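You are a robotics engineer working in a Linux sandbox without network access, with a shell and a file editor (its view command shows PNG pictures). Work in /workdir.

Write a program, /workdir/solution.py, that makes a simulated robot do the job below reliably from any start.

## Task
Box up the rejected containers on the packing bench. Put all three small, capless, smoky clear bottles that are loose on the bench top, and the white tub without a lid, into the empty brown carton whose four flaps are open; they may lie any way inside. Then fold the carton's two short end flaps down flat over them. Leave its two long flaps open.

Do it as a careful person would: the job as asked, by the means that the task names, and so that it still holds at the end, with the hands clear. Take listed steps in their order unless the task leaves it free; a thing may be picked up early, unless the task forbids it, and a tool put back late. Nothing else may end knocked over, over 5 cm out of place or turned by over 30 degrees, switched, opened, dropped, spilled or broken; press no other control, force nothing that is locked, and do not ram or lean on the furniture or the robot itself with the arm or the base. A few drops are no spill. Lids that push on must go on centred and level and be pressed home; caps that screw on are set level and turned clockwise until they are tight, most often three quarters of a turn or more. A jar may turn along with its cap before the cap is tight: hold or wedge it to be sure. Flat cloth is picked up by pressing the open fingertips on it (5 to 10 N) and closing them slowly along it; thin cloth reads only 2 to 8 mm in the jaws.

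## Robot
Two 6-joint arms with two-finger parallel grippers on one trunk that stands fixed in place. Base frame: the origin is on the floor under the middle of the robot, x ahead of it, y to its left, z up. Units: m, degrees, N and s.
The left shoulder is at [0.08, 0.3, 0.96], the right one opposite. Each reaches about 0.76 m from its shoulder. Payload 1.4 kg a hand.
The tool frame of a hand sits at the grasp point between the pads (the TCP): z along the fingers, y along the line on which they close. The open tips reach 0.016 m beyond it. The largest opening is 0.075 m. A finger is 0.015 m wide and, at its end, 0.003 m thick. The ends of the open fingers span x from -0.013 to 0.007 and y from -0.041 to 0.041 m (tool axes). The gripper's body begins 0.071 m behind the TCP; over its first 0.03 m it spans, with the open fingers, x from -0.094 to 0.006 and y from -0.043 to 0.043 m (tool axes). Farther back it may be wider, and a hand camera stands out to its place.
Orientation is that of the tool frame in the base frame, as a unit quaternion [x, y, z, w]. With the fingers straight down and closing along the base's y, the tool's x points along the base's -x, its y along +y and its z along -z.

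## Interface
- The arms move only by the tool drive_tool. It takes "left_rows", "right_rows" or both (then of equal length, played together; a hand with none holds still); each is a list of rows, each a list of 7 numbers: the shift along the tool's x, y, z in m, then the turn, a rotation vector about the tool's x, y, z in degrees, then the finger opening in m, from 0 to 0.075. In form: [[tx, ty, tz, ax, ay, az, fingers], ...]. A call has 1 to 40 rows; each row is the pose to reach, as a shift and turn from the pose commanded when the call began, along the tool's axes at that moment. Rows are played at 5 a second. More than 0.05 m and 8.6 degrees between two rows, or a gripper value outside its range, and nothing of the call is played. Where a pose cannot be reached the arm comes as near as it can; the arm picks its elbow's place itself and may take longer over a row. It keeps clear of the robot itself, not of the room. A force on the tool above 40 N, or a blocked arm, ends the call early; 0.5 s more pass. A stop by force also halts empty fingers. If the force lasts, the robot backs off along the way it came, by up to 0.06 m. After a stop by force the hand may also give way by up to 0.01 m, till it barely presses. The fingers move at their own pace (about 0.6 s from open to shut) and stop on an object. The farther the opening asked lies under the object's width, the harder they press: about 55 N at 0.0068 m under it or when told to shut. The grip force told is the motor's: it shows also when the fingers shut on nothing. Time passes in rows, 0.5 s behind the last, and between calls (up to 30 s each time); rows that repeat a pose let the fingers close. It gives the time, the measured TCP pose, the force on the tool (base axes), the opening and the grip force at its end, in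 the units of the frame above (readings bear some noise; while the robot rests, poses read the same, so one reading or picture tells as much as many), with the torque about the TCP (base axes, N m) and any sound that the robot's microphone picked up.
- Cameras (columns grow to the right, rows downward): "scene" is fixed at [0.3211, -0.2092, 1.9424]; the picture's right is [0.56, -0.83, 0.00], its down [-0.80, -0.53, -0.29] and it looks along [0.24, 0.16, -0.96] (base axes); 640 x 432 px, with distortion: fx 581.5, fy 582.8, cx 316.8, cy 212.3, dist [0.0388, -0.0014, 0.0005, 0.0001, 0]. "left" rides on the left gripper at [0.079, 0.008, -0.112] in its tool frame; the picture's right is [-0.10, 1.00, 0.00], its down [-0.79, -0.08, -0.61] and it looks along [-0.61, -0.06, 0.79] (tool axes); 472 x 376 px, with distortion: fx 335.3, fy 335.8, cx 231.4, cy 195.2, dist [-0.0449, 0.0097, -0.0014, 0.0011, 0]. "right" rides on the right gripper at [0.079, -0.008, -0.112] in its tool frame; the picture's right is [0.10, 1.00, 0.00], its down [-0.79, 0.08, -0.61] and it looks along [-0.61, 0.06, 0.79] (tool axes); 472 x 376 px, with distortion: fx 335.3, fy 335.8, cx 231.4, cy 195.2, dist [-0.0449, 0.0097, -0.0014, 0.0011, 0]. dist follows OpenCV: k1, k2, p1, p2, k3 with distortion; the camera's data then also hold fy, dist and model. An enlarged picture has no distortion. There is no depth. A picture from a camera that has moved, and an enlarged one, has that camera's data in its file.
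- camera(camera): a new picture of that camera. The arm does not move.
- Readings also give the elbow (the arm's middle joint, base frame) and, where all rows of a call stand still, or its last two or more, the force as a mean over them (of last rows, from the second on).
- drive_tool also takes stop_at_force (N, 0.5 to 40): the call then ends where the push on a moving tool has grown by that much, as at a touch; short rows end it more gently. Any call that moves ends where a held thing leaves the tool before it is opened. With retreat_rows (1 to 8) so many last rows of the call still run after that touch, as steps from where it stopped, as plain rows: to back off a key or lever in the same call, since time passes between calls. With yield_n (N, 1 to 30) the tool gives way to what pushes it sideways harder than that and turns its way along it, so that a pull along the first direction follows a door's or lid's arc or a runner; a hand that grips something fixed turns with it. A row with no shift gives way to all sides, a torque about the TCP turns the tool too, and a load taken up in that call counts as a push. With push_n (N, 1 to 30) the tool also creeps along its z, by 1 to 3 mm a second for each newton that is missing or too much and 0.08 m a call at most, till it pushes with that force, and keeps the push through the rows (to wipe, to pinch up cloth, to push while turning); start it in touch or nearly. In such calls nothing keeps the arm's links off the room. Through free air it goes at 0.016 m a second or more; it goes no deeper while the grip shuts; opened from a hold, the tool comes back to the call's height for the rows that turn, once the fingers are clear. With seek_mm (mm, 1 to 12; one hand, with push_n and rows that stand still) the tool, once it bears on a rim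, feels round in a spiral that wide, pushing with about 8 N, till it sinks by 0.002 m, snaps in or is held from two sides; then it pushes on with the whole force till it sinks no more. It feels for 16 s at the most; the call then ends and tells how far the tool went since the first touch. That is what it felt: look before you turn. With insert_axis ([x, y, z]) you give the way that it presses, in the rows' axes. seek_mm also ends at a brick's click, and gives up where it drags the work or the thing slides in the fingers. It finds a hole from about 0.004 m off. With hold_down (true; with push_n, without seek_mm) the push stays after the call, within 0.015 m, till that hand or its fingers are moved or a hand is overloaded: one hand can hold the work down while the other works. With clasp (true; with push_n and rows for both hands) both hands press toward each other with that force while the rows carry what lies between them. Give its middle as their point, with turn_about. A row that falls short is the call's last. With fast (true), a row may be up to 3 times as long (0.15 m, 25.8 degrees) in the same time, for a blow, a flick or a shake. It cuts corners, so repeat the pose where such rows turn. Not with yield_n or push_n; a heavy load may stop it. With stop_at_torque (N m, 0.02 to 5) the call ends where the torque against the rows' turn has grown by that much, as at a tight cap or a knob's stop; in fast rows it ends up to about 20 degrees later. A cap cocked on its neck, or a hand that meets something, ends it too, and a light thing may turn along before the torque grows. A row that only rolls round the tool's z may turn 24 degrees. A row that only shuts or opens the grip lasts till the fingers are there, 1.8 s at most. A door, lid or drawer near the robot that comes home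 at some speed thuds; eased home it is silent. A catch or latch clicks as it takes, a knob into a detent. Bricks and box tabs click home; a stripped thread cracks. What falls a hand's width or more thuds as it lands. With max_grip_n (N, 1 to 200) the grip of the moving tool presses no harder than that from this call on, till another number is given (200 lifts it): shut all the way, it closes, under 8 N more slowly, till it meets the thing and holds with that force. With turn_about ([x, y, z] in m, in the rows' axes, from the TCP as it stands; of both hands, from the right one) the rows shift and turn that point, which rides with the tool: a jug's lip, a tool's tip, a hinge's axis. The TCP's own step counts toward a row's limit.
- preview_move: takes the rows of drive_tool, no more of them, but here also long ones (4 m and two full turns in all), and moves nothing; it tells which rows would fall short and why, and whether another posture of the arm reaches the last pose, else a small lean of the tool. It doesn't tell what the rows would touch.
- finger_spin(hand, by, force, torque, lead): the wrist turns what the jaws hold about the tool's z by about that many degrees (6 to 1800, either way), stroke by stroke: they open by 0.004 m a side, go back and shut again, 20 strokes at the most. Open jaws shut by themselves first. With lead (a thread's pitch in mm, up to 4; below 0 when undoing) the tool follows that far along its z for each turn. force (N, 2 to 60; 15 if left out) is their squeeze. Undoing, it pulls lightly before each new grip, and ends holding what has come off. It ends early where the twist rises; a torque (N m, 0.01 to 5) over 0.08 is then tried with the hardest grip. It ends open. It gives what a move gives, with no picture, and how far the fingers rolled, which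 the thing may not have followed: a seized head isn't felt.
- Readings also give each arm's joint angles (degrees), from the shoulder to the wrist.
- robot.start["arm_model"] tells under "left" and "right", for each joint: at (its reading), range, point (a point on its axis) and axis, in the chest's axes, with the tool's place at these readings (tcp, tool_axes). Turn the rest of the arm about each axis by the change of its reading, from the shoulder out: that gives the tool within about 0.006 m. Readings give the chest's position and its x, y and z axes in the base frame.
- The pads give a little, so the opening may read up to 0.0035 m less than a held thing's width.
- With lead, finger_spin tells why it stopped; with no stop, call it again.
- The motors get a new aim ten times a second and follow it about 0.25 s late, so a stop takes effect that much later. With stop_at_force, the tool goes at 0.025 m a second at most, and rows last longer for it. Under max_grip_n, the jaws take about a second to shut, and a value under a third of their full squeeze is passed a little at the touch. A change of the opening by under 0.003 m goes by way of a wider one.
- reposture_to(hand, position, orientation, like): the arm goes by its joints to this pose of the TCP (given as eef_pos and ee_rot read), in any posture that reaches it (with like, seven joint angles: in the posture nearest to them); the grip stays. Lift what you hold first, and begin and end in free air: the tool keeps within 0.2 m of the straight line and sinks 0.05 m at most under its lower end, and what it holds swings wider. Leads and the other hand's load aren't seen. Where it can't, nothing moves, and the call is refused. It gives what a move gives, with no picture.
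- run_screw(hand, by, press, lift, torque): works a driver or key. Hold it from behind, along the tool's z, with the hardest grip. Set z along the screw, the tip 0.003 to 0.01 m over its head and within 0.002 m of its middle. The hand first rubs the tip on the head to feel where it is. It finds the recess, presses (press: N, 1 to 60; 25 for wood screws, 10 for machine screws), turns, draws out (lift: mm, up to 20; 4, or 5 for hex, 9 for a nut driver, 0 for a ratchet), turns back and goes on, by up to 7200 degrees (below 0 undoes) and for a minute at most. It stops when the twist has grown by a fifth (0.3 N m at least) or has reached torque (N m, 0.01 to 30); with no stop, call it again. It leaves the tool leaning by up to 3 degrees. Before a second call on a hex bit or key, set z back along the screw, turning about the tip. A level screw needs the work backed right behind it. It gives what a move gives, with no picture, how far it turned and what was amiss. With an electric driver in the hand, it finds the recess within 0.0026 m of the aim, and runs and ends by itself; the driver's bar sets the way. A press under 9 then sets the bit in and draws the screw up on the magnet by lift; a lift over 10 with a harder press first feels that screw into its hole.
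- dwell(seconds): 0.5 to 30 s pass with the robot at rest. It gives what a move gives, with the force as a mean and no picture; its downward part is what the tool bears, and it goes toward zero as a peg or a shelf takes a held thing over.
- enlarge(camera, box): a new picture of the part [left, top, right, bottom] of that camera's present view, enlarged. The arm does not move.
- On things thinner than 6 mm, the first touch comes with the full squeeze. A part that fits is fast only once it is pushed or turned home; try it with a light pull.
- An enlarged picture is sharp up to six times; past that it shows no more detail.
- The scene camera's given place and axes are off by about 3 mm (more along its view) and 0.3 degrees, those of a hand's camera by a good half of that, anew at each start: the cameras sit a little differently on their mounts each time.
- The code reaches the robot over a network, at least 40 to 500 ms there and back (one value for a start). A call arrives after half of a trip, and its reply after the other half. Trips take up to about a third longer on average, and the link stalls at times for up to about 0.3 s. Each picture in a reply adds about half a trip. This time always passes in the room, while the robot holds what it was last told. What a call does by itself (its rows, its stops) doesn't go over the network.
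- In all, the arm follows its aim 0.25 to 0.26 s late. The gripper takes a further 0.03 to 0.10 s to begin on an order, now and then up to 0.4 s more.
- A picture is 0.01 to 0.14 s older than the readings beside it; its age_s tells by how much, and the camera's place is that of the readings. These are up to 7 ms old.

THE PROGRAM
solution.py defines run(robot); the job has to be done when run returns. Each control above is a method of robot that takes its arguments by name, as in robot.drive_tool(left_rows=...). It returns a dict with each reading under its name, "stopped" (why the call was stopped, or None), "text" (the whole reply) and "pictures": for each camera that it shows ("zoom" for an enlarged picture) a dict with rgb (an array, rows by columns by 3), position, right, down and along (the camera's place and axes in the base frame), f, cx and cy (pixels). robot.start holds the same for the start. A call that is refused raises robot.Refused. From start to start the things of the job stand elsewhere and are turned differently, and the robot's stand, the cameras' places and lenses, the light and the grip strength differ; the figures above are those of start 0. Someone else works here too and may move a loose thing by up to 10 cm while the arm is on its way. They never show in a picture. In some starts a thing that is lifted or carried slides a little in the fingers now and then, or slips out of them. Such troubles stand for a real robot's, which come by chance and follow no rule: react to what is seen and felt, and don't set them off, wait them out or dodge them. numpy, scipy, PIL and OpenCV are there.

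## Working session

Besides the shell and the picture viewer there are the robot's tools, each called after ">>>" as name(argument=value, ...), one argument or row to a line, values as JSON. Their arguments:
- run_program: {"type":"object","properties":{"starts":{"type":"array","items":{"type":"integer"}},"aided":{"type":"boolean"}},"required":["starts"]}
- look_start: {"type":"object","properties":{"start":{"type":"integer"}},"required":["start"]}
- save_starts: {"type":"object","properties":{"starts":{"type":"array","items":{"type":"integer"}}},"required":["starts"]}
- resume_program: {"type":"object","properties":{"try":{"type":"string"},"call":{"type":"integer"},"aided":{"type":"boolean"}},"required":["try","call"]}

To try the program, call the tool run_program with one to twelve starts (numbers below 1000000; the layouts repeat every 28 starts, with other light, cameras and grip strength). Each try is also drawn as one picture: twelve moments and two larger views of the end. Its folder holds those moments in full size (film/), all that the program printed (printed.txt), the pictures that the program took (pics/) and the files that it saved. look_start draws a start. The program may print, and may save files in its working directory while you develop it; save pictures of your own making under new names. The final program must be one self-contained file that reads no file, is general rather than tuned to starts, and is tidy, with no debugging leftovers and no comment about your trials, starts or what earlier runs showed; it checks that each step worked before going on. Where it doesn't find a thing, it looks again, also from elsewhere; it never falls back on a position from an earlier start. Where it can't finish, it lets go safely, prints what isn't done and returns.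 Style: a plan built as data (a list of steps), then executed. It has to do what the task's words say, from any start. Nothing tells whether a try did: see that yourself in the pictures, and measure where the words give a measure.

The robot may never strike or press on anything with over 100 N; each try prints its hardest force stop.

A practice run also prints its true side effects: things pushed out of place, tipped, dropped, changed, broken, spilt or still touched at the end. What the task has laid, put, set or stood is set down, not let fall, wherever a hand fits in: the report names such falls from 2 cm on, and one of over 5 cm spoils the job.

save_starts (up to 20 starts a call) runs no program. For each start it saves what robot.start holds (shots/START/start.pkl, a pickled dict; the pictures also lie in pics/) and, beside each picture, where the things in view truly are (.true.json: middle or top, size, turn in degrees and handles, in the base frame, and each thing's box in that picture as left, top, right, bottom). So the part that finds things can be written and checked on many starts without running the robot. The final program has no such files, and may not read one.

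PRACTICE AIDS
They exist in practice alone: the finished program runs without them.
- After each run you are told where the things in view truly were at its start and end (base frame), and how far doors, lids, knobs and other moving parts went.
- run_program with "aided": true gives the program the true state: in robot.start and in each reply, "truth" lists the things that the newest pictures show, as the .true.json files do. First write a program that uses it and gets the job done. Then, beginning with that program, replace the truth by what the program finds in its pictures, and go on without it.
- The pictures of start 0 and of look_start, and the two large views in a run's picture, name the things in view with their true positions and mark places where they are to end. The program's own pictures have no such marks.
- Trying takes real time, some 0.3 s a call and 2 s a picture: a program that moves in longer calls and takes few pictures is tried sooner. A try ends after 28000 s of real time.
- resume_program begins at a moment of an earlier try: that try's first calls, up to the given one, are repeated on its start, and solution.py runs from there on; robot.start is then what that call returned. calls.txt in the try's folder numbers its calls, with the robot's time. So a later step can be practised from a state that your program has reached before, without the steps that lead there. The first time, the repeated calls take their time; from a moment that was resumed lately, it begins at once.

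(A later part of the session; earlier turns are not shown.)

```bash
cd /workdir && cat src_v1/c_vision.py
```

```text
# ---------------------------------------------------------------- seeing

# Colours are logarithms: of red over green, of green over blue, and of green.
BENCH_COLOUR = np.array([0.03, 0.1, 4.9])
FOUND_LIKENESS = 0.4
SIGHTED_LIKENESS = {"bottle": 0.42, "tub": 0.34}


def read(image, pixels):
    """The image's values at any array of pixel positions; zero outside the image."""
    count = pixels.size // 2
    rows = np.resize(pixels.astype(np.float32), (count // 1024 + 1, 1024, 2))
    values = cv2.remap(image, rows, None, cv2.INTER_LINEAR)
    return values.reshape(-1, *image.shape[2:])[:count].reshape(pixels.shape[:-1] + image.shape[2:])


def camera_pose(picture):
    axes = np.c_[picture["right"], picture["down"], picture["along"]]
    return np.array(picture["position"], float), Rotation.from_matrix(axes).as_matrix()


class View:
    """An undistorted picture, the pose of its camera, and maps of what it shows."""

    def __init__(self, picture, position, axes):
        self.position, self.axes = position, axes
        self.focal = np.array([picture["f"], picture.get("fy", picture["f"])])
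        self.centre = np.array([picture["cx"], picture["cy"]])
        rgb = np.asarray(picture["rgb"], np.float32)
        self.size = rgb.shape[1::-1]
        if picture.get("dist") is not None:
            lens = np.vstack([np.c_[np.diag(self.focal), self.centre], UP])
            maps = cv2.initUndistortRectifyMap(lens, np.array(picture["dist"]), None, lens, self.size, cv2.CV_32FC1)
            rgb = cv2.remap(rgb, *maps, cv2.INTER_LINEAR, borderMode=cv2.BORDER_REPLICATE)
        red, green, blue = np.moveaxis(np.log(cv2.GaussianBlur(rgb, (0, 0), 0.8) + 6), -1, 0)
        self.colour = np.dstack([red - green, green - blue, green])
        self.clear = np.ones(green.shape, np.uint8)
        self.amber = self.cardboard = self.pale = self.white = self.bright_line = self.edges = self.depth = None

    def local(self, points):
        return (points - self.position) @ self.axes

    def pixels(self, local):
        return self.centre + self.focal * local[..., :2] / np.maximum(local[..., 2:], 0.01)

    def project(self, points):
        return self.pixels(self.local(points))

    def cover(self, spheres):
        """A mask of the convex hull of the spheres."""
        ring = np.radians(np.arange(0, 360, 30))
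        rims = self.local(spheres[:, None, :3]) + spheres[:, None, 3:] * np.c_[np.cos(ring), np.sin(ring), 0 * ring]
        hull = cv2.convexHull(self.pixels(rims).reshape(-1, 2).round().astype(np.int32))
        return cv2.fillConvexPoly(np.zeros_like(self.clear), hull, 1) > 0

    def bench_colour(self, carton):
        """The colour of the bench top beside the carton, or None if too little of it shows."""
        points = grid(np.arange(0.5, 0.75, 0.01), np.arange(-0.6, 0.6, 0.01), [BENCH_Z]).T
        if carton:
            bulk = Solid(carton.origin + BENCH_Z * UP, carton.axes, (HALF_WIDTH + 0.02, HALF_LENGTH + 0.02, 0.21))
            points = points[bulk.ray_depth(self.position, points - self.position) > 1]
        pixels = self.project(points)
        colours = read(self.colour, pixels)[read(self.clear, pixels) > 0]
        colours = colours[(np.abs(colours - BENCH_COLOUR) < [0.2, 0.2, 1.2]).all(1)]
        return np.median(colours, 0) if len(colours) > 100 else None

    def classify(self, bench):
        """Map cardboard and amber by their colour against the bench's, and edges by their doubled direction."""
        red, yellow, light = np.moveaxis(self.colour - bench, -1, 0)
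        self.amber = ramp(red, 0.08, 0.2) * ramp(light - 2 * red, -1.3, -1.6)
        self.cardboard = ramp(red + yellow, 0.08, 0.3) * ramp(yellow - red, 0.32, 0.2) * (1 - self.amber)
        self.pale = ramp(np.hypot(red, yellow - 0.05), 0.22, 0.12) * ramp(light, -1.4, -1.0)
        self.white = (light - red - yellow).astype(np.float32)
        brighter = cv2.morphologyEx(self.white, cv2.MORPH_TOPHAT, np.ones((7, 7)))
        self.bright_line = cv2.GaussianBlur(ramp(brighter, 0.03, 0.1) * ramp(light, -0.6, -0.3), (0, 0), 1.0)
        dx, dy = (cv2.Sobel(self.colour, cv2.CV_32F, *order, scale=1 / 8) for order in ((1, 0), (0, 1)))
        xx, yy, xy = (cv2.GaussianBlur(dot(a, b), (0, 0), 1.0) for a, b in ((dx, dx), (dy, dy), (dx, dy)))
        self.edges = cv2.GaussianBlur(np.dstack([xx - yy, 2 * xy]) / (xx + yy + 0.015 ** 2)[..., None], (0, 0), 1.0)

    def limit(self, solids):
        """Note how far each pixel sees before one of the boxes is in the way."""
        across = (np.dstack(np.meshgrid(*(np.arange(1, n, 3) for n in self.size))) - self.centre) / self.focal
        rays = across @ self.axes.T[:2] + self.axes[:, 2]
        depth = np.min([solid.ray_depth(self.position, rays) for solid in solids], 0).astype(np.float32)
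        self.depth = cv2.resize(cv2.erode(depth, None), self.size, interpolation=cv2.INTER_NEAREST) * self.clear

    def hide(self, item):
        self.depth[self.cover(item.spheres() + [0, 0, 0, 0.002])] = 0

    def sees(self, points):
        local = self.local(points)
        return (local[..., 2] > 0.03) & (local[..., 2] < read(self.depth, self.pixels(local).round()))

    def edge_match(self, points, tangents):
        """From -1 to 1, how well the picture's edges run along the tangents at the points."""
        pixels = self.project(points)
        dx, dy = np.moveaxis(unit(self.project(points + 1e-4 * tangents) - pixels + 1e-9), -1, 0)
        return -dot(read(self.edges, pixels), np.stack([dx * dx - dy * dy, 2 * dx * dy], -1))


def outline(view, boxes):
    """Points along the joint outline of boxes: as weights of the boxes' corners, and their outward normals."""
    covered, corners = np.zeros_like(view.clear), np.vstack(boxes)
    pixels, single = view.pixels(corners), np.eye(len(corners))
    weights, normals = [], []
    for first in range(0, len(corners), 8):
        hull = first + cv2.convexHull(pixels[first:first + 8].astype(np.float32), returnPoints=False)[:, 0]
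        cv2.fillConvexPoly(covered, (16 * pixels[hull]).round().astype(np.int32), 1, shift=4)
        following = np.roll(hull, -1)
        sides = pixels[following] - pixels[hull]
        walked = np.r_[0, np.cumsum(np.linalg.norm(sides, axis=1))]
        share, side = np.modf(np.interp(np.arange(0.5, walked[-1], 4), walked, np.arange(len(walked))))
        side, share = side.astype(int), share[:, None]
        weights.append((1 - share) * single[hull[side]] + share * single[following[side]])
        normals.append(unit(sides[side])[:, ::-1] * [1, -1])
    weights, normals = np.vstack(weights), np.vstack(normals)
    pixels = view.pixels(weights @ corners)
    shown = (read(covered, pixels + 2.5 * normals) == 0) & (read(view.clear, pixels) > 0)
    return weights[shown], normals[shown]


def fit_carton(views, model, spread, widths):
    """Find the parameters, about zero with the given spread, that lay the carton's outline on its edges.

    The model gives the carton's corners in each camera's axes. Each outline point is drawn to the cardboard edges
    near it, within a width in pixels that shrinks. Also returns how well each view bears the outline out, 0 to 1.
    """
    count = len(spread)
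    params = np.zeros(count)
    for width in widths:
        steps = np.arange(-int(4 * width) - 2, int(4 * width) + 3.0)
        shapes = np.array([model(p * spread) for p in params + np.vstack([np.zeros(count), 0.01 * np.eye(count)])])
        slopes, edges, owners = [], [], []
        for k, view in enumerate(views):
            weights, normals = outline(view, shapes[0, k])
            pixels = view.pixels(weights @ shapes[:, k].reshape(count + 1, -1, 3))
            across = pixels[0][:, None] + normals[:, None] * steps[:, None]
            profile, clear = read(view.cardboard, across), read(view.clear, across)
            edges.append(np.maximum(profile[:, :-4] - profile[:, 4:], 0) ** 2 * clear[:, :-4] * clear[:, 4:])
            slopes.append(100 * dot(pixels[1:] - pixels[0], normals).T)
            owners += [k] * len(normals)
        slopes, edges, steps, change = np.vstack(slopes), np.vstack(edges), steps[2:-2], np.zeros(count)
        for _ in range(8):
            near = edges * np.exp(-0.5 * ((steps - (slopes @ change)[:, None]) / width) ** 2)
            mass = near.sum(1) + 1e-9
            trust = mass / (mass + 0.5)
            pull = slopes.T * trust / (4 * width ** 2)
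            change = np.linalg.solve(pull @ slopes + np.eye(count), pull @ (near @ steps / mass) - params)
        params = params + change
    return params * spread, np.bincount(owners, trust, len(views)) / (np.bincount(owners, None, len(views)) + 10)


def spot_carton(view):
    """Roughly where a patch of cardboard of the open carton's size lies on the bench."""
    x, y, yaw = grid(np.arange(0.5, 0.74, 0.01), np.arange(-0.3, 0.31, 0.01), np.arange(-25, 26, 5))
    u, v = grid(np.linspace(-1, 1, 7), np.linspace(-1, 1, 9))
    border = np.maximum(np.abs(u), np.abs(v)) == 1
    inner = np.c_[u * (HALF_WIDTH + 0.01), v * (HALF_LENGTH + 0.005), 0 * u + BENCH_Z + 0.16]
    outer = np.c_[u * (HALF_WIDTH + 0.055), v * (HALF_LENGTH + 0.045), 0 * u + BENCH_Z + 0.16][border]
    inside, outside = (read(view.cardboard, view.project(np.c_[x, y, 0 * x][:, None] + points @ turn("z", -yaw)))
                       for points in (inner, outer))
    best = np.argmax(2 * inside.mean(1) - outside.mean(1))
    return Carton([x[best], y[best], yaw[best], 102, 102, 107, 107])


def refine_carton(view, guess):
    spread = np.array([0.015, 0.015, 4, 4, 4, 4, 4])
    change, support = fit_carton([view], lambda p: [view.local(Carton(guess.state + p).corners())], spread,
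                                 (12, 8, 5, 3, 2, 1.2, 1.2))
    return Carton(guess.state + change), support[0]


def flap_angle(views, carton, index):
    """The angle at which a short flap's three free edges lie best on the edges in the views."""
    angles, share = np.arange(-6, 136), np.linspace(-0.9, 0.9, 16)
    marks = np.vstack([grid([1], share, [1]).T, grid([1], [-1, 1], share[::2]).T])
    flaps = [carton.flap(index, angle) for angle in angles]
    points = np.array([flap.centre + (marks * flap.half) @ flap.axes.T for flap in flaps])
    tangents = np.array([np.where(marks[:, 2:] == 1, flap.axes[:, 1], flap.axes[:, 2]) for flap in flaps])
    normals, scores = np.array([flap.axes[:, :1].T for flap in flaps]), 0
    for view in views:
        view.limit(carton.solids()[:4] + carton.flaps()[2:])
        rays = unit(view.position - points)
        face_on = ramp(np.abs(dot(rays, normals)), 0.05, 0.25)  # seen edge-on, a flap would match any straight line
        scores += (view.edge_match(points, tangents) * view.sees(points + 0.004 * rays) * face_on).sum(1)
    return angles[np.argmax(scores)]


def contour_marks(kind):
    """Points on a container's contour, as rows of height, radius, angle round it and whether it is on a rim."""
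    shape = SHAPES[kind]
    top = shape.length / 2
    shoulder = top - (0.03 if kind == "bottle" else 0.008)
    marks = [(top, shape.mouth_radius - 0.001, angle, 1) for angle in range(0, 360, 20)]
    marks += [(0.002 - top, shape.radius - 0.002, angle, 1) for angle in range(210, 331, 24)]
    marks += [(z, shape.radius - 0.0005, angle, 0) for z in np.linspace(0.008 - top, shoulder, 6) for angle in (0, 180)]
    if kind == "bottle":
        marks += [(z, shape.mouth_radius, angle, 0) for z in (top - 0.003, top - 0.008) for angle in (0, 180)]
        marks += [(shoulder + 0.002, shape.radius - 0.001, angle, 1) for angle in range(30, 151, 30)]
    return np.array(marks).T


def likeness(views, kind, centres, axes, close_up=False):
    """From -1 to 1, how well the views show such a container at each of the poses."""
    height, radius, angle, on_rim = contour_marks(kind)[:, :, None]
    cos, sin = np.cos(np.radians(angle)), np.sin(np.radians(angle))
    total, seen = np.zeros(len(centres)), np.zeros(len(centres))
    for view in views:
        ray = unit(centres - view.position)[:, None]
        aside = unit(np.cross(ray, axes[:, None]) + 1e-9)
        away = np.cross(axes[:, None], aside)
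        rim = radius * (cos * aside + sin * away)
        points = centres[:, None] + height * axes[:, None] + rim
        tangents = np.where(on_rim, cos * away - sin * aside, np.cross(aside, ray))
        without, contour, just_within, within = (view.project(points + k * (centres[:, None] - points))
                                                 for k in (-0.2, 0, 0.07, 0.3))
        match = view.edge_match(points, tangents)
        if kind == "bottle":
            match = 0.6 * match + 0.6 * read(view.amber, within) - 0.2
        elif axes[0, 2] < 0.9:  # from afar, a lying tub shows as a patch that is whiter than its surroundings
            contrast = ramp(read(view.white, within) - read(view.white, without), 0, 0.3)
            match = 0.8 * match if close_up else 0.5 * match + 0.7 * contrast * read(view.pale, within) - 0.31
        else:
            mouth = read(view.bright_line, contour) - read(view.bright_line, within) - 0.3
            mouth *= (height[:, 0] == height.max()) * ramp(-dot(ray, axes[:, None]), 0.1, 0.5)
            match = 0.8 * match + 0.6 * mouth + read(view.pale, just_within) - 1
        visible = view.sees(points)
        total += (match * visible).mean(1)
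        seen += visible.mean(1)
    return total / (seen + 0.25)


def resting(kind, carton, x, y, heading=None):
    """Centres and axes of containers on the bench or the carton's floor, upright or lying towards heading."""
    shape = SHAPES[kind]
    u, v, _ = np.abs(carton.local(np.c_[x, y, 0 * x])).T
    ground = np.where((u < HALF_WIDTH) & (v < HALF_LENGTH), FLOOR_Z, BENCH_Z)
    if heading is None:
        return np.c_[x, y, ground + shape.length / 2], np.tile(UP, (len(x), 1))
    return np.c_[x, y, ground + shape.radius], turn("z", heading)[:, :, 0]


def best_item(views, kind, carton, places, lying):
    """The pose, at or near one of the places, that looks most like such a container, and its likeness."""
    poses = np.vstack([places.T, np.zeros(len(places))])
    offsets = [grid([0], [0], np.arange(0, 360, 15) if lying else [0])]
    offsets += [grid(*[step * np.arange(-2, 3)] * 2, [-2e3 * step, 0, 2e3 * step] if lying else [0])
                for step in (0.003, 0.001)]
    for offset, keep in zip(offsets, (30, 5, 1)):
        poses = (poses[:, :, None] + offset[:, None]).reshape(3, -1)
        centres, axes = resting(kind, carton, poses[0], poses[1], poses[2] if lying else None)
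        scores = np.concatenate([likeness(views, kind, centres[k:k + 4000], axes[k:k + 4000])
                                 for k in range(0, len(centres), 4000)])
        best = np.argsort(-scores)[:keep]
        poses = poses[:, best]
    return Item(kind, centres[best[0]], axes[best[0]], not lying), scores[best[0]]


def hinted(view, first_view, kind, lying, centres):
    """Where a container is worth looking for: a bottle near amber, a fallen tub where there is new white."""
    pixels = view.project(centres)
    if kind == "bottle":
        return read(cv2.dilate(view.amber, None, iterations=6), pixels) > 0.5
    before = read(cv2.dilate(first_view.white, None, iterations=2), first_view.project(centres))
    return not lying or read(view.white * view.pale, pixels) > np.maximum(before, 0) + 0.15


def find_items(views, first_view, carton, known):
    """The known containers and the further ones that the views show, on the bench or in the carton."""
    items = list(known)
    for view in views:
        view.limit(carton.solids())
        for item in known:
            view.hide(item)
    for kind in missing(known).elements():
        best, best_score = None, FOUND_LIKENESS
        for lying, step in ((False, 0.005), (True, 0.008)):
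            places = grid(np.arange(0.47, 0.87, step), np.arange(-0.7, 0.7, step)).T
            centres = resting(kind, carton, *places.T, 0 * places[:, 0] if lying else None)[0]
            free = np.min([s.distance(centres) for s in carton.solids()[:4] + [i.solid() for i in items]], 0)
            hints = [view.sees(centres) & hinted(view, first_view, kind, lying, centres) for view in views]
            places = places[(free > 0.7 * SHAPES[kind].radius) & np.any(hints, 0)]
            if len(places):
                item, score = best_item(views, kind, carton, places, lying)
                if score > best_score:
                    best, best_score = item, score
        if best is not None:
            items.append(best)
            for view in views:
                view.hide(best)
    return items


def refine_item(view, item):
    """The container shifted to where a view from close by shows it best, and its likeness there."""
    ray = unit(item.centre - view.position)
    aside = unit(np.cross(ray, UP))
    axes, best = np.array([aside, np.cross(aside, ray), ray]), np.zeros(3)
    # Of a lying tub, it is the nearer end that shows a whole rim.
    axis = -item.axis if item.kind == "tub" and not item.upright and item.axis @ ray > 0 else item.axis
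    for step, counts in ((0.0015, (12, 8, 0)), (0.0006, (3, 3, 7))):
        shifts = best + grid(*[np.arange(-count, count + 1) for count in counts]).T * [step, step, 0.002]
        scores = likeness([view], item.kind, item.centre + shifts @ axes, np.tile(axis, (len(shifts), 1)), True)
        scores -= 200 * dot(shifts, shifts)
        best = shifts[np.argmax(scores)]
    return item.moved(best @ axes), scores.max()


def sight(view, item, carton, least_likeness):
    """The container as a view from close by shows it, about where it is expected; a fallen one may be propped up."""
    view.limit(carton.solids())
    poses = [item] if item.upright else [item.propped(*way) for way in grid(range(-40, 41, 20), (-12, 0, 12)).T]
    found, score = max((refine_item(view, pose) for pose in poses), key=lambda result: result[1])
    if score < least_likeness:
        raise Setback(f"the {item.kind} is no longer where it was")
    return found
```

```bash
cd /workdir && cat src_v1/d_plan.py src_v1/e_robot.py
```

```text
# ---------------------------------------------------------------- planning

BENCH = slab(0.43, BENCH_Z)
ITEM_TOP, EQUIPMENT_X, EQUIPMENT_TOP = BENCH_Z + 0.105, 0.76, 0.935
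EQUIPMENT = slab(0.88, 1.3)
APPROACH, LIFT, GOOD_GAP, RELEASE_GAP = 0.07, 0.03, 0.022, 0.018
GRAZE = 0.005  # how much less room is kept round things that are packed, since they may be nudged
Grasp = namedtuple("Grasp", "score arm item p rot opening")


def resample(path, count):
    length = np.r_[0, np.cumsum(np.linalg.norm(np.diff(path, axis=0) * JOINT_LEVER, axis=1) + 1e-9)]
    return np.stack([np.interp(np.linspace(0, length[-1], count), length, joint) for joint in path.T], -1)


def relax(arm, path, hand, solids):
    """Shorten an evenly sampled joint path while pushing it away from the solids."""
    spacing = np.linalg.norm((path[1] - path[0]) * JOINT_LEVER)

    def penalty(gap):
        return 2e-3 * np.exp(-gap / 0.006) + 0.03 * np.logaddexp(0, -gap / 0.002)

    def cost(flat):
        q = np.vstack([path[0], flat.reshape(-1, 6) / JOINT_LEVER, path[-1]])
        step = np.diff(q * JOINT_LEVER, axis=0)
        centres, radii, joints = arm.spheres(q[1:-1], hand)
        tension = step * (dot(step, step)[:, None] / spacing ** 2) ** 2
        total, push = (tension * step).sum() / 3, np.zeros_like(centres)
        for solid in solids:
            near = np.nonzero(solid.distance(centres) - radii < 0.06)
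            values = penalty(solid.distance(centres[near] + 1e-6 * np.eye(4, 3)[:, None]) - radii[near[1]])
            total += values[3].sum()
            push[near] += (values[:3] - values[3]).T / 1e-6
        origins, axes = arm.chain(q[1:-1])[2:]
        moved = (joints > np.arange(6)[:, None]).astype(float)
        torque = moved @ np.cross(centres, push) - np.cross(origins, moved @ push)
        return 100 * total, 100 * (2 * (tension[:-1] - tension[1:]) + dot(torque, axes) / JOINT_LEVER).ravel()

    low = JOINT_LOW.copy()
    low[2] = min(path[0, 2], path[-1, 2], np.radians(25))
    bounds = list(zip(low * JOINT_LEVER, JOINT_HIGH * JOINT_LEVER)) * (len(path) - 2)
    best = minimize(cost, (path[1:-1] * JOINT_LEVER).ravel(), jac=True, method="L-BFGS-B", bounds=bounds,
                    options={"maxiter": 150, "ftol": 1e-5})
    return np.vstack([path[0], best.x.reshape(-1, 6) / JOINT_LEVER, path[-1]])


def plan_path(arm, start, goal, hand, solids):
    """A joint path clear of the solids that also stays above loose things, as far as its ends allow."""
    ends = np.array([start, goal])
    end_gap = arm.clearance(ends, hand, solids).min()
    wanted = min(0.03, end_gap - 0.003)
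    solids = solids + [slab(0.46, min(ITEM_TOP, arm.lowest(ends, hand).min()) - max(end_gap, 0.01))]
    best = np.linspace(start, goal, 200)
    best_gap = arm.clearance(best, hand, solids).min()
    for height in (1.05, 1.12, 0.95):
        if best_gap > wanted:
            break
        lifted = ends[:, None] - np.radians(np.arange(0, 50, 2))[:, None] * np.eye(6)[1]
        over = lifted[[0, 1], np.argmax(np.minimum(arm.lowest(lifted, hand), height), 1)]
        path = resample(relax(arm, resample(np.vstack([start, over, goal]), 50), hand, solids), 200)
        gap = arm.clearance(path, hand, solids).min()
        if gap > best_gap:
            best, best_gap = path, gap
    if best_gap < min(0, end_gap) - 0.003:
        raise Setback(f"the {arm.side} arm has no clear way")
    return best


def viewpoint(arm, eye, target, solids):
    """A tool pose that has the hand's camera near eye and shows target just under the fingertips."""
    changes = np.random.default_rng(0).normal(size=(8000, 5)) * np.linspace(0, 0.15, 8000)[:, None]
    eyes, dip, roll = eye + changes[:, :3], np.clip(40 * changes[:, 3], -6, 6), 150 * changes[:, 4]
    ray = unit(target - eyes)
    rot = tool_axes(bearing(ray), np.degrees(np.arccos(-ray[:, 2])), roll) @ turn("y", 26 - dip)
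    p = eyes - rot @ CAMERA_PLACE
    usable = arm.gaps(p, rot, arm.hand(0), solids + [slab(0.46, ITEM_TOP)]) > 0.045
    if not usable.any():
        raise Setback(f"the {arm.side} hand has no place to look from")
    best = np.argmin(np.where(usable, np.linalg.norm(changes, axis=1), 1))
    return p[best], rot[best]


def held_width(item):
    return 2 * (item.shape.mouth_radius if item.upright else item.shape.radius)


def comfort(gap):
    """What a clearance is worth: zero when it is ample, and falling ever faster as it runs out."""
    return np.minimum(gap - GOOD_GAP, 0) + 2 * np.minimum(gap - 0.01, 0) + 10 * np.minimum(gap - 0.003, 0)


def best_grasp(arm, item, solids, failed):
    """The roomiest way to take an upright thing by its top, or a lying one round its middle, unlike failed ways."""
    opening = min(WIDE_OPEN, held_width(item) + 0.024)
    if item.upright:
        heading, pitch, short = grid(np.arange(-90, 91, 5), np.arange(42, 79, 4), [0, 0.005, 0.01])
        rot = tool_axes(heading, pitch)
        p = item.centre + (item.shape.length / 2 - 0.007) * UP - short[:, None] * turn("z", heading)[:, :, 0]
        sideways = np.abs(heading - bearing(item.centre - arm.base))
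        cost = 5e-5 * sideways + 1e-4 * np.abs(pitch - 58) + 4e-4 * np.maximum(np.abs(pitch - 58) - 8, 0) + short
    else:
        rot = tool_axes(*grid(np.arange(-90, 91, 10), np.arange(10, 61, 5), np.arange(-90, 91, 10)))
        p = np.tile(item.centre + 0.004 * UP, (len(rot), 1))
        skew, slant = np.abs(rot[:, :, 1] @ item.axis), np.abs(rot[:, 2, 1])
        cost = 0.02 * (skew + slant) + np.maximum(skew - 0.55, 0) + np.maximum(slant - 0.45, 0)
    cost += sum(0.01 * ramp(np.linalg.norm(rot - grasp.rot, axis=(1, 2)), 0.5, 0) for grasp in failed)
    hand = arm.hand(opening)
    shifts = [LIFT * UP] + [-back * rot[:, :, 2] for back in (0, APPROACH / 2, APPROACH)]
    gaps = np.min([arm.gaps(p + shift, rot, hand, solids) for shift in shifts], 0)
    gaps[arm.clearance(arm.joints(p, rot), hand, [BENCH]) < 0.003] = -1
    scores = comfort(gaps) - cost
    best = np.argmax(scores)
    return Grasp(scores[best], arm, item, p[best], rot[best], opening)


class Placings:
    """Tool poses that set a load down in the carton, the best one for each of many spots, and their scores."""

    def __init__(self, arm, load, carton, packed):
        self.arm, self.load, self.carton, self.packed = arm, load, carton, packed
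        self.body = np.r_[arm.hand(min(held_width(load) + RELEASE_GAP, WIDE_OPEN)), load.spheres()]
        # The tub is taller than the hinges, so it goes where the folded flaps leave a gap.
        along = np.linspace(-0.015, 0.015, 5) if load.kind == "tub" else np.linspace(-0.105, 0.105, 15)
        spots = grid(np.linspace(-0.06, 0.06, 9), along).T
        neighbours = np.argsort(np.linalg.norm(spots - spots[:, None], axis=-1))[:, [0, 0, 0, 0, 0, 1, 2, 3, 4]]
        random = np.random.default_rng(0)
        low, high = np.array([[-100, 30, -25, 0], [0, 75, 25, 0.035]])
        options = low + (high - low) * random.random((len(spots), 24, 4))
        for spread in np.geomspace(0.15, 0.015, 10):
            scores = self.rate(np.repeat(spots, options.shape[1], 0), options.reshape(-1, 4))[0]
            best = options[np.arange(len(spots)), scores.reshape(len(spots), -1).argmax(1)]
            scatter = spread * (high - low) * random.normal(size=(*neighbours.shape, 4))
            options = np.hstack([best[:, None], np.clip(best[neighbours] + scatter, low, high)])
        self.scores, self.p, self.rot = self.rate(spots, best)

    def rate(self, spots, options):
        arm, load, spheres, (heading, pitch, roll, drop) = self.arm, self.load, self.load.spheres(), options.T
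        rot = tool_axes(heading * arm.sign, pitch, roll * arm.sign)
        below = (spheres[:, 3] - rot[:, 2] @ (spheres[:, :3] - load.centre).T).max(1)
        p = self.carton.world(np.c_[spots, FLOOR_Z + below + drop]) - rot @ load.centre
        gaps = np.min([arm.gaps(p + lift * UP, rot, self.body, self.carton.solids()) for lift in (0, LIFT)], 0)
        tilt = np.degrees(np.arccos(np.clip((rot @ load.axis)[:, 2], -1, 1)))
        cost = 0.03 * np.linalg.norm(spots, axis=1) + 0.6 * drop + np.maximum(drop - 0.012, 0)
        cost += load.upright * (1.5e-4 * tilt + 1e-3 * np.maximum(tilt - 15, 0))
        return comfort(gaps) - cost + self.comfort_beside(self.packed, p, rot).sum(0), p, rot

    def comfort_beside(self, items, p, rot):
        """How well the hand and its load clear each item at each pose; it matters less, as items may be nudged."""
        centres = p[:, None] + self.body[:, :3] @ np.swapaxes(rot, 1, 2)
        gaps = [(item.solid(-GRAZE).distance(centres) - self.body[:, 3]).min(1) for item in items]
        return 0.25 * comfort(np.reshape(gaps, (len(items), len(p))))

    def comfort_with(self, other):
        """The same for another load at each of its spots."""
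        return self.comfort_beside([other.load.moved(*pose) for pose in zip(other.p, other.rot)], self.p, self.rot)


def best_place(placings):
    """The tool pose for the first load, such that all the loads find room in the carton, in any order."""
    chosen, totals = np.zeros((1, 0), int), np.zeros(1)
    for later in placings:
        totals = totals[:, None] + later.scores
        for earlier, spots in zip(placings, chosen.T):
            totals += np.minimum(later.comfort_with(earlier), earlier.comfort_with(later).T)[spots]
        rows, spots = np.unravel_index(np.argsort(-totals, axis=None)[:3000], totals.shape)
        chosen, totals = np.c_[chosen[rows], spots], totals[rows, spots]
    first = placings[0]
    return first.p[chosen[0, 0]], first.rot[chosen[0, 0]]


def folding_path(arm, carton):
    """Joint angles that lead the shut fingertips round a short flap's hinge, from behind it to just below flat."""
    index, sign = list(SIDES).index(arm.side), arm.sign
    angles = np.linspace(max(carton.angles[index], 102) + 12, -8, 32)
    cos, sin = np.cos(np.radians(angles)), np.sin(np.radians(angles))
    u, heading, first, last = grid([-0.04, -0.02, 0, 0.02], np.arange(20, 86, 5), [60, 70, 78], [40, 47, 54, 61])
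    tips = carton.world(np.c_[0 * cos, sign * (FLAPS[index].hinge_out - 0.08 * cos + 0.006 * sin),
                              FLAPS[index].hinge_z + 0.08 * sin + 0.006 * cos])
    rot = tool_axes(-sign * heading[:, None], last[:, None] + (first - last)[:, None] * np.clip(angles / 100, 0, 1))
    p = tips + u[:, None, None] * carton.axes[:, 0] - 0.016 * rot[..., 2]
    hand = arm.hand(0)
    behind_tips, gaps = hand[hand[:, 2] < -0.02], GOOD_GAP + 0.01
    for k in (0, 6, 12, 18, 24, 29, 31):
        solids = carton.solids()[:4] + carton.flaps()[2:] + [carton.flap(index, max(angles[k], 0))]
        gaps = np.minimum(gaps, arm.gaps(p[:, k], rot[:, k], behind_tips, solids))
    best = np.argmax(gaps - 0.1 * np.abs(u))
    if gaps[best] < 0:
        raise Setback(f"the {arm.side} hand has no room to fold its flap")
    return arm.joints(p[best], rot[best])


# ---------------------------------------------------------------- the robot

JOINT_PLAY = np.radians([0.18, 0.7, 0.52, 0.3, 0.32, 0.24])
LOAD_SAG = np.radians([0, 0.2, 0.1, 0, 0, 0])
# How far off these may be: the joint readings, the arm's base, and the turn and place of the camera on its mount.
ERROR_SPREAD = np.r_[np.radians([0.6, 0.6, 0.6, 1.8, 1.8, 1.8]), 0.007, 0.005, 0.003, [0.004] * 3, [0.002] * 3]
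MAX_ROWS, GRIP_FORCE, BRISK, GENTLE, MOST_LAG = 40, 15, 0.022, 0.01, 0.03


class Hand:
    """One side of the robot: what it was last told and last read, and the errors of its arm and camera."""

    def __init__(self, side, start):
        self.side, self.nominal, self.arm = side, Arm(side), Arm(side)
        self.errors, self.opening = np.zeros(len(ERROR_SPREAD)), WIDE_OPEN
        self.q = self.posture = self.width = self.load = None
        self.note(start)
        self.aim = self.q
        (p, rot), (position, axes) = self.nominal.pose(self.q), camera_pose(start["pictures"][side])
        self.mount = (position - p) @ rot, rot.T @ axes

    def note(self, reply):
        rot = Rotation.from_quat(reply[self.side + "_ee_rot"]).as_matrix()
        self.q = self.nominal.joints(np.array(reply[self.side + "_eef_pos"]), rot)
        self.posture, self.width = list(reply[self.side + "_joint angles"]), reply[self.side + "_opening"]

    def correct(self, errors):
        self.errors, self.arm = errors, Arm(self.side, errors[:9])

    def pose(self):
        return self.arm.pose(self.q)

    def camera(self, q, errors):
        p, rot = Arm(self.side, errors[:9]).pose(q)
        twist = Rotation.from_rotvec(errors[9:12]).as_matrix()
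        return p + rot @ (self.mount[0] + errors[12:]), rot @ twist @ self.mount[1]

    def body(self):
        """The spheres of the hand and of what it holds."""
        if self.load is None:
            return self.arm.hand(self.opening)
        return np.r_[self.arm.hand(self.width), self.load.spheres()]

    def distance_from(self, q):
        here, there = self.arm.spheres(np.array([self.q, q]), self.body())[0]
        return np.linalg.norm(here - there, axis=1)[:-8].max()

    def commands(self, path, step):
        """Joint commands, one for each row, that run ahead of the path by the joints' play and ease in and out."""
        path = resample(np.vstack([self.q, path]), 300) - LOAD_SAG * (self.load is not None)
        drag, leading = np.clip((self.aim - path[0]) / JOINT_PLAY, -1, 1), [self.aim]
        for before, q in zip(path, path[1:]):
            drag = np.clip(drag + (q - before) / np.radians(0.1), -1, 1)
            leading.append(q + drag * JOINT_PLAY)
        p, rot = self.nominal.pose(np.array(leading))
        turns = Rotation.from_matrix(np.swapaxes(rot[:-1], 1, 2) @ rot[1:]).magnitude()
        shifts, bends = np.linalg.norm(np.diff(p, axis=0), axis=1), np.abs(np.diff(leading, axis=0)[:, 2])
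        effort = np.r_[0, np.cumsum(np.max([shifts, 0.2 * turns, 0.25 * bends], 0) + 1e-9)]
        rows = np.arange(1, int(effort[-1] / step) + 4)
        speed = np.minimum(np.minimum(rows, rows[::-1]), 3)
        marks = effort[-1] * np.cumsum(speed) / speed.sum()
        return np.stack([np.interp(marks, effort, joint) for joint in np.transpose(leading)], -1)

    def rows(self, commands):
        (p, rot), (start_p, start_rot) = self.nominal.pose(commands), self.nominal.pose(self.aim)
        turns = Rotation.from_matrix(start_rot.T @ rot).as_rotvec(degrees=True)
        return np.c_[(p - start_p) @ start_rot, turns, np.full(len(p), self.opening)].tolist()


class Rig:
    """Moves the hands and takes pictures."""

    def __init__(self, robot):
        self.robot = robot
        self.hands = {side: Hand(side, robot.start) for side in SIDES}
        self.bench = dict.fromkeys(["scene", *SIDES], BENCH_COLOUR)
        picture = robot.start["pictures"]["scene"]
        self.overview = View(picture, *camera_pose(picture))

    def note(self, reply):
        for hand in self.hands.values():
            hand.note(reply)

    def anchor(self, hand):
        """Tell the arm to stay where it is, so that its commanded pose is known."""
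        hand.aim, (p, rot) = hand.q, hand.nominal.pose(hand.q)
        self.note(self.robot.reposture_to(hand=hand.side, position=p.tolist(), like=hand.posture,
                                          orientation=Rotation.from_matrix(rot).as_quat().tolist()))

    def play(self, commands):
        """Play rows of joint commands in one call; returns whether the hands have kept up with them."""
        def lag():
            return max(hand.distance_from(q[-1]) for hand, q in commands.items())

        reply = self.robot.drive_tool(max_grip_n=GRIP_FORCE,
                                      **{hand.side + "_rows": hand.rows(q) for hand, q in commands.items()})
        self.note(reply)
        if lag() > MOST_LAG / 2:
            self.note(self.robot.dwell(seconds=1))
        kept_up = lag() < MOST_LAG
        for hand, q in commands.items():
            hand.aim = q[-1]
            if reply["stopped"] or "out of reach" in reply["text"] or not kept_up:
                self.anchor(hand)
        if reply["stopped"]:
            raise Setback(f"a move ended early: {reply['stopped']}")
        return kept_up

    def drive(self, paths, step):
        """Move along joint paths in as many calls as it takes; returns whether the hands have got to their ends."""
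        commands = {hand: hand.commands(path, step) for hand, path in paths.items()}
        count = max(map(len, commands.values()))
        return all(self.play({hand: q.take(rows, 0, mode="clip") for hand, q in commands.items()})
                   for rows in np.split(np.arange(count), range(MAX_ROWS, count, MAX_ROWS)))

    def follow(self, paths, step=BRISK):
        """Move the hands along joint paths; if something holds one of them back, they return the way they came."""
        paths = {hand: resample(np.vstack([hand.q, path]), 300) for hand, path in paths.items()}
        if not self.drive(paths, step):
            reached = {hand: np.linalg.norm((path - hand.q) * JOINT_LEVER, axis=1).argmin()
                       for hand, path in paths.items()}
            self.drive({hand: path[reached[hand]::-1] for hand, path in paths.items()}, step)
            raise Setback("something held the arm back")

    def slide(self, hand, rot, *points):
        """Move the TCP gently along straight lines through the points."""
        corners = [hand.pose()[0], *points]
        line = np.vstack([np.linspace(a, b, 6)[1:] for a, b in zip(corners, corners[1:])])
        self.follow({hand: np.clip(hand.arm.joints(line, rot, JOINT_LOW[2]), JOINT_LOW, JOINT_HIGH)}, GENTLE)

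    def trim(self, hand, height):
        """Make up with the shoulder for the few millimetres by which friction has kept the TCP from a height."""
        for _ in range(2):
            p = hand.pose()[0]
            if 0.004 < abs(height - p[2]) < 0.02:
                shoulder = (p[2] - height) / np.linalg.norm(p - hand.arm.base) * np.eye(6)[1]
                self.play({hand: hand.aim + shoulder * [[0.5], [1]]})

    def set_fingers(self, hand, opening):
        hand.opening = opening
        self.play({hand: hand.aim[None]})

    def classified(self, camera, view, carton):
        bench = view.bench_colour(carton)
        if bench is not None:
            self.bench[camera] = bench
        view.classify(self.bench[camera])
        return view

    def hand_view(self, hand, carton):
        picture = self.robot.camera(camera=hand.side)["pictures"][hand.side]
        view, (p, rot) = View(picture, *hand.camera(hand.q, hand.errors)), hand.pose()
        for sign in (-1, 1):
            finger = np.array([(x, sign * (hand.width / 2 + y), z) for z, back, thick in FINGER
                               for x in (0.006, back) for y in (0, thick)])
            view.clear[view.cover(np.c_[p + finger @ rot.T, np.full(len(finger), 0.0015)])] = 0
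        view.clear[-75:] = 0  # the gripper's body
        return self.classified(hand.side, view, carton)

    def scene_view(self, points, carton):
        """The scene camera's view of the points, enlarged, or of all it sees if they lie outside its picture."""
        pixels, size = self.overview.project(points.reshape(-1, 3)), np.array(self.overview.size)
        low, high = np.maximum(pixels.min(0) - 12, 0), np.minimum(pixels.max(0) + 12, size - 1)
        if (high - low).min() < 40:
            low, high = 0 * size, size - 1
        picture = self.robot.enlarge(camera="scene", box=[int(edge) for edge in (*low, *high)])["pictures"]["zoom"]
        view = View(picture, *camera_pose(picture))
        for hand in self.hands.values():
            spheres = np.column_stack(hand.arm.spheres(hand.q, hand.body())[:2]) + [0, 0, 0, 0.008]
            for link in (spheres[:-8], spheres[-8:]):
                view.clear[view.cover(link)] = 0
        return self.classified("scene", view, carton)
```

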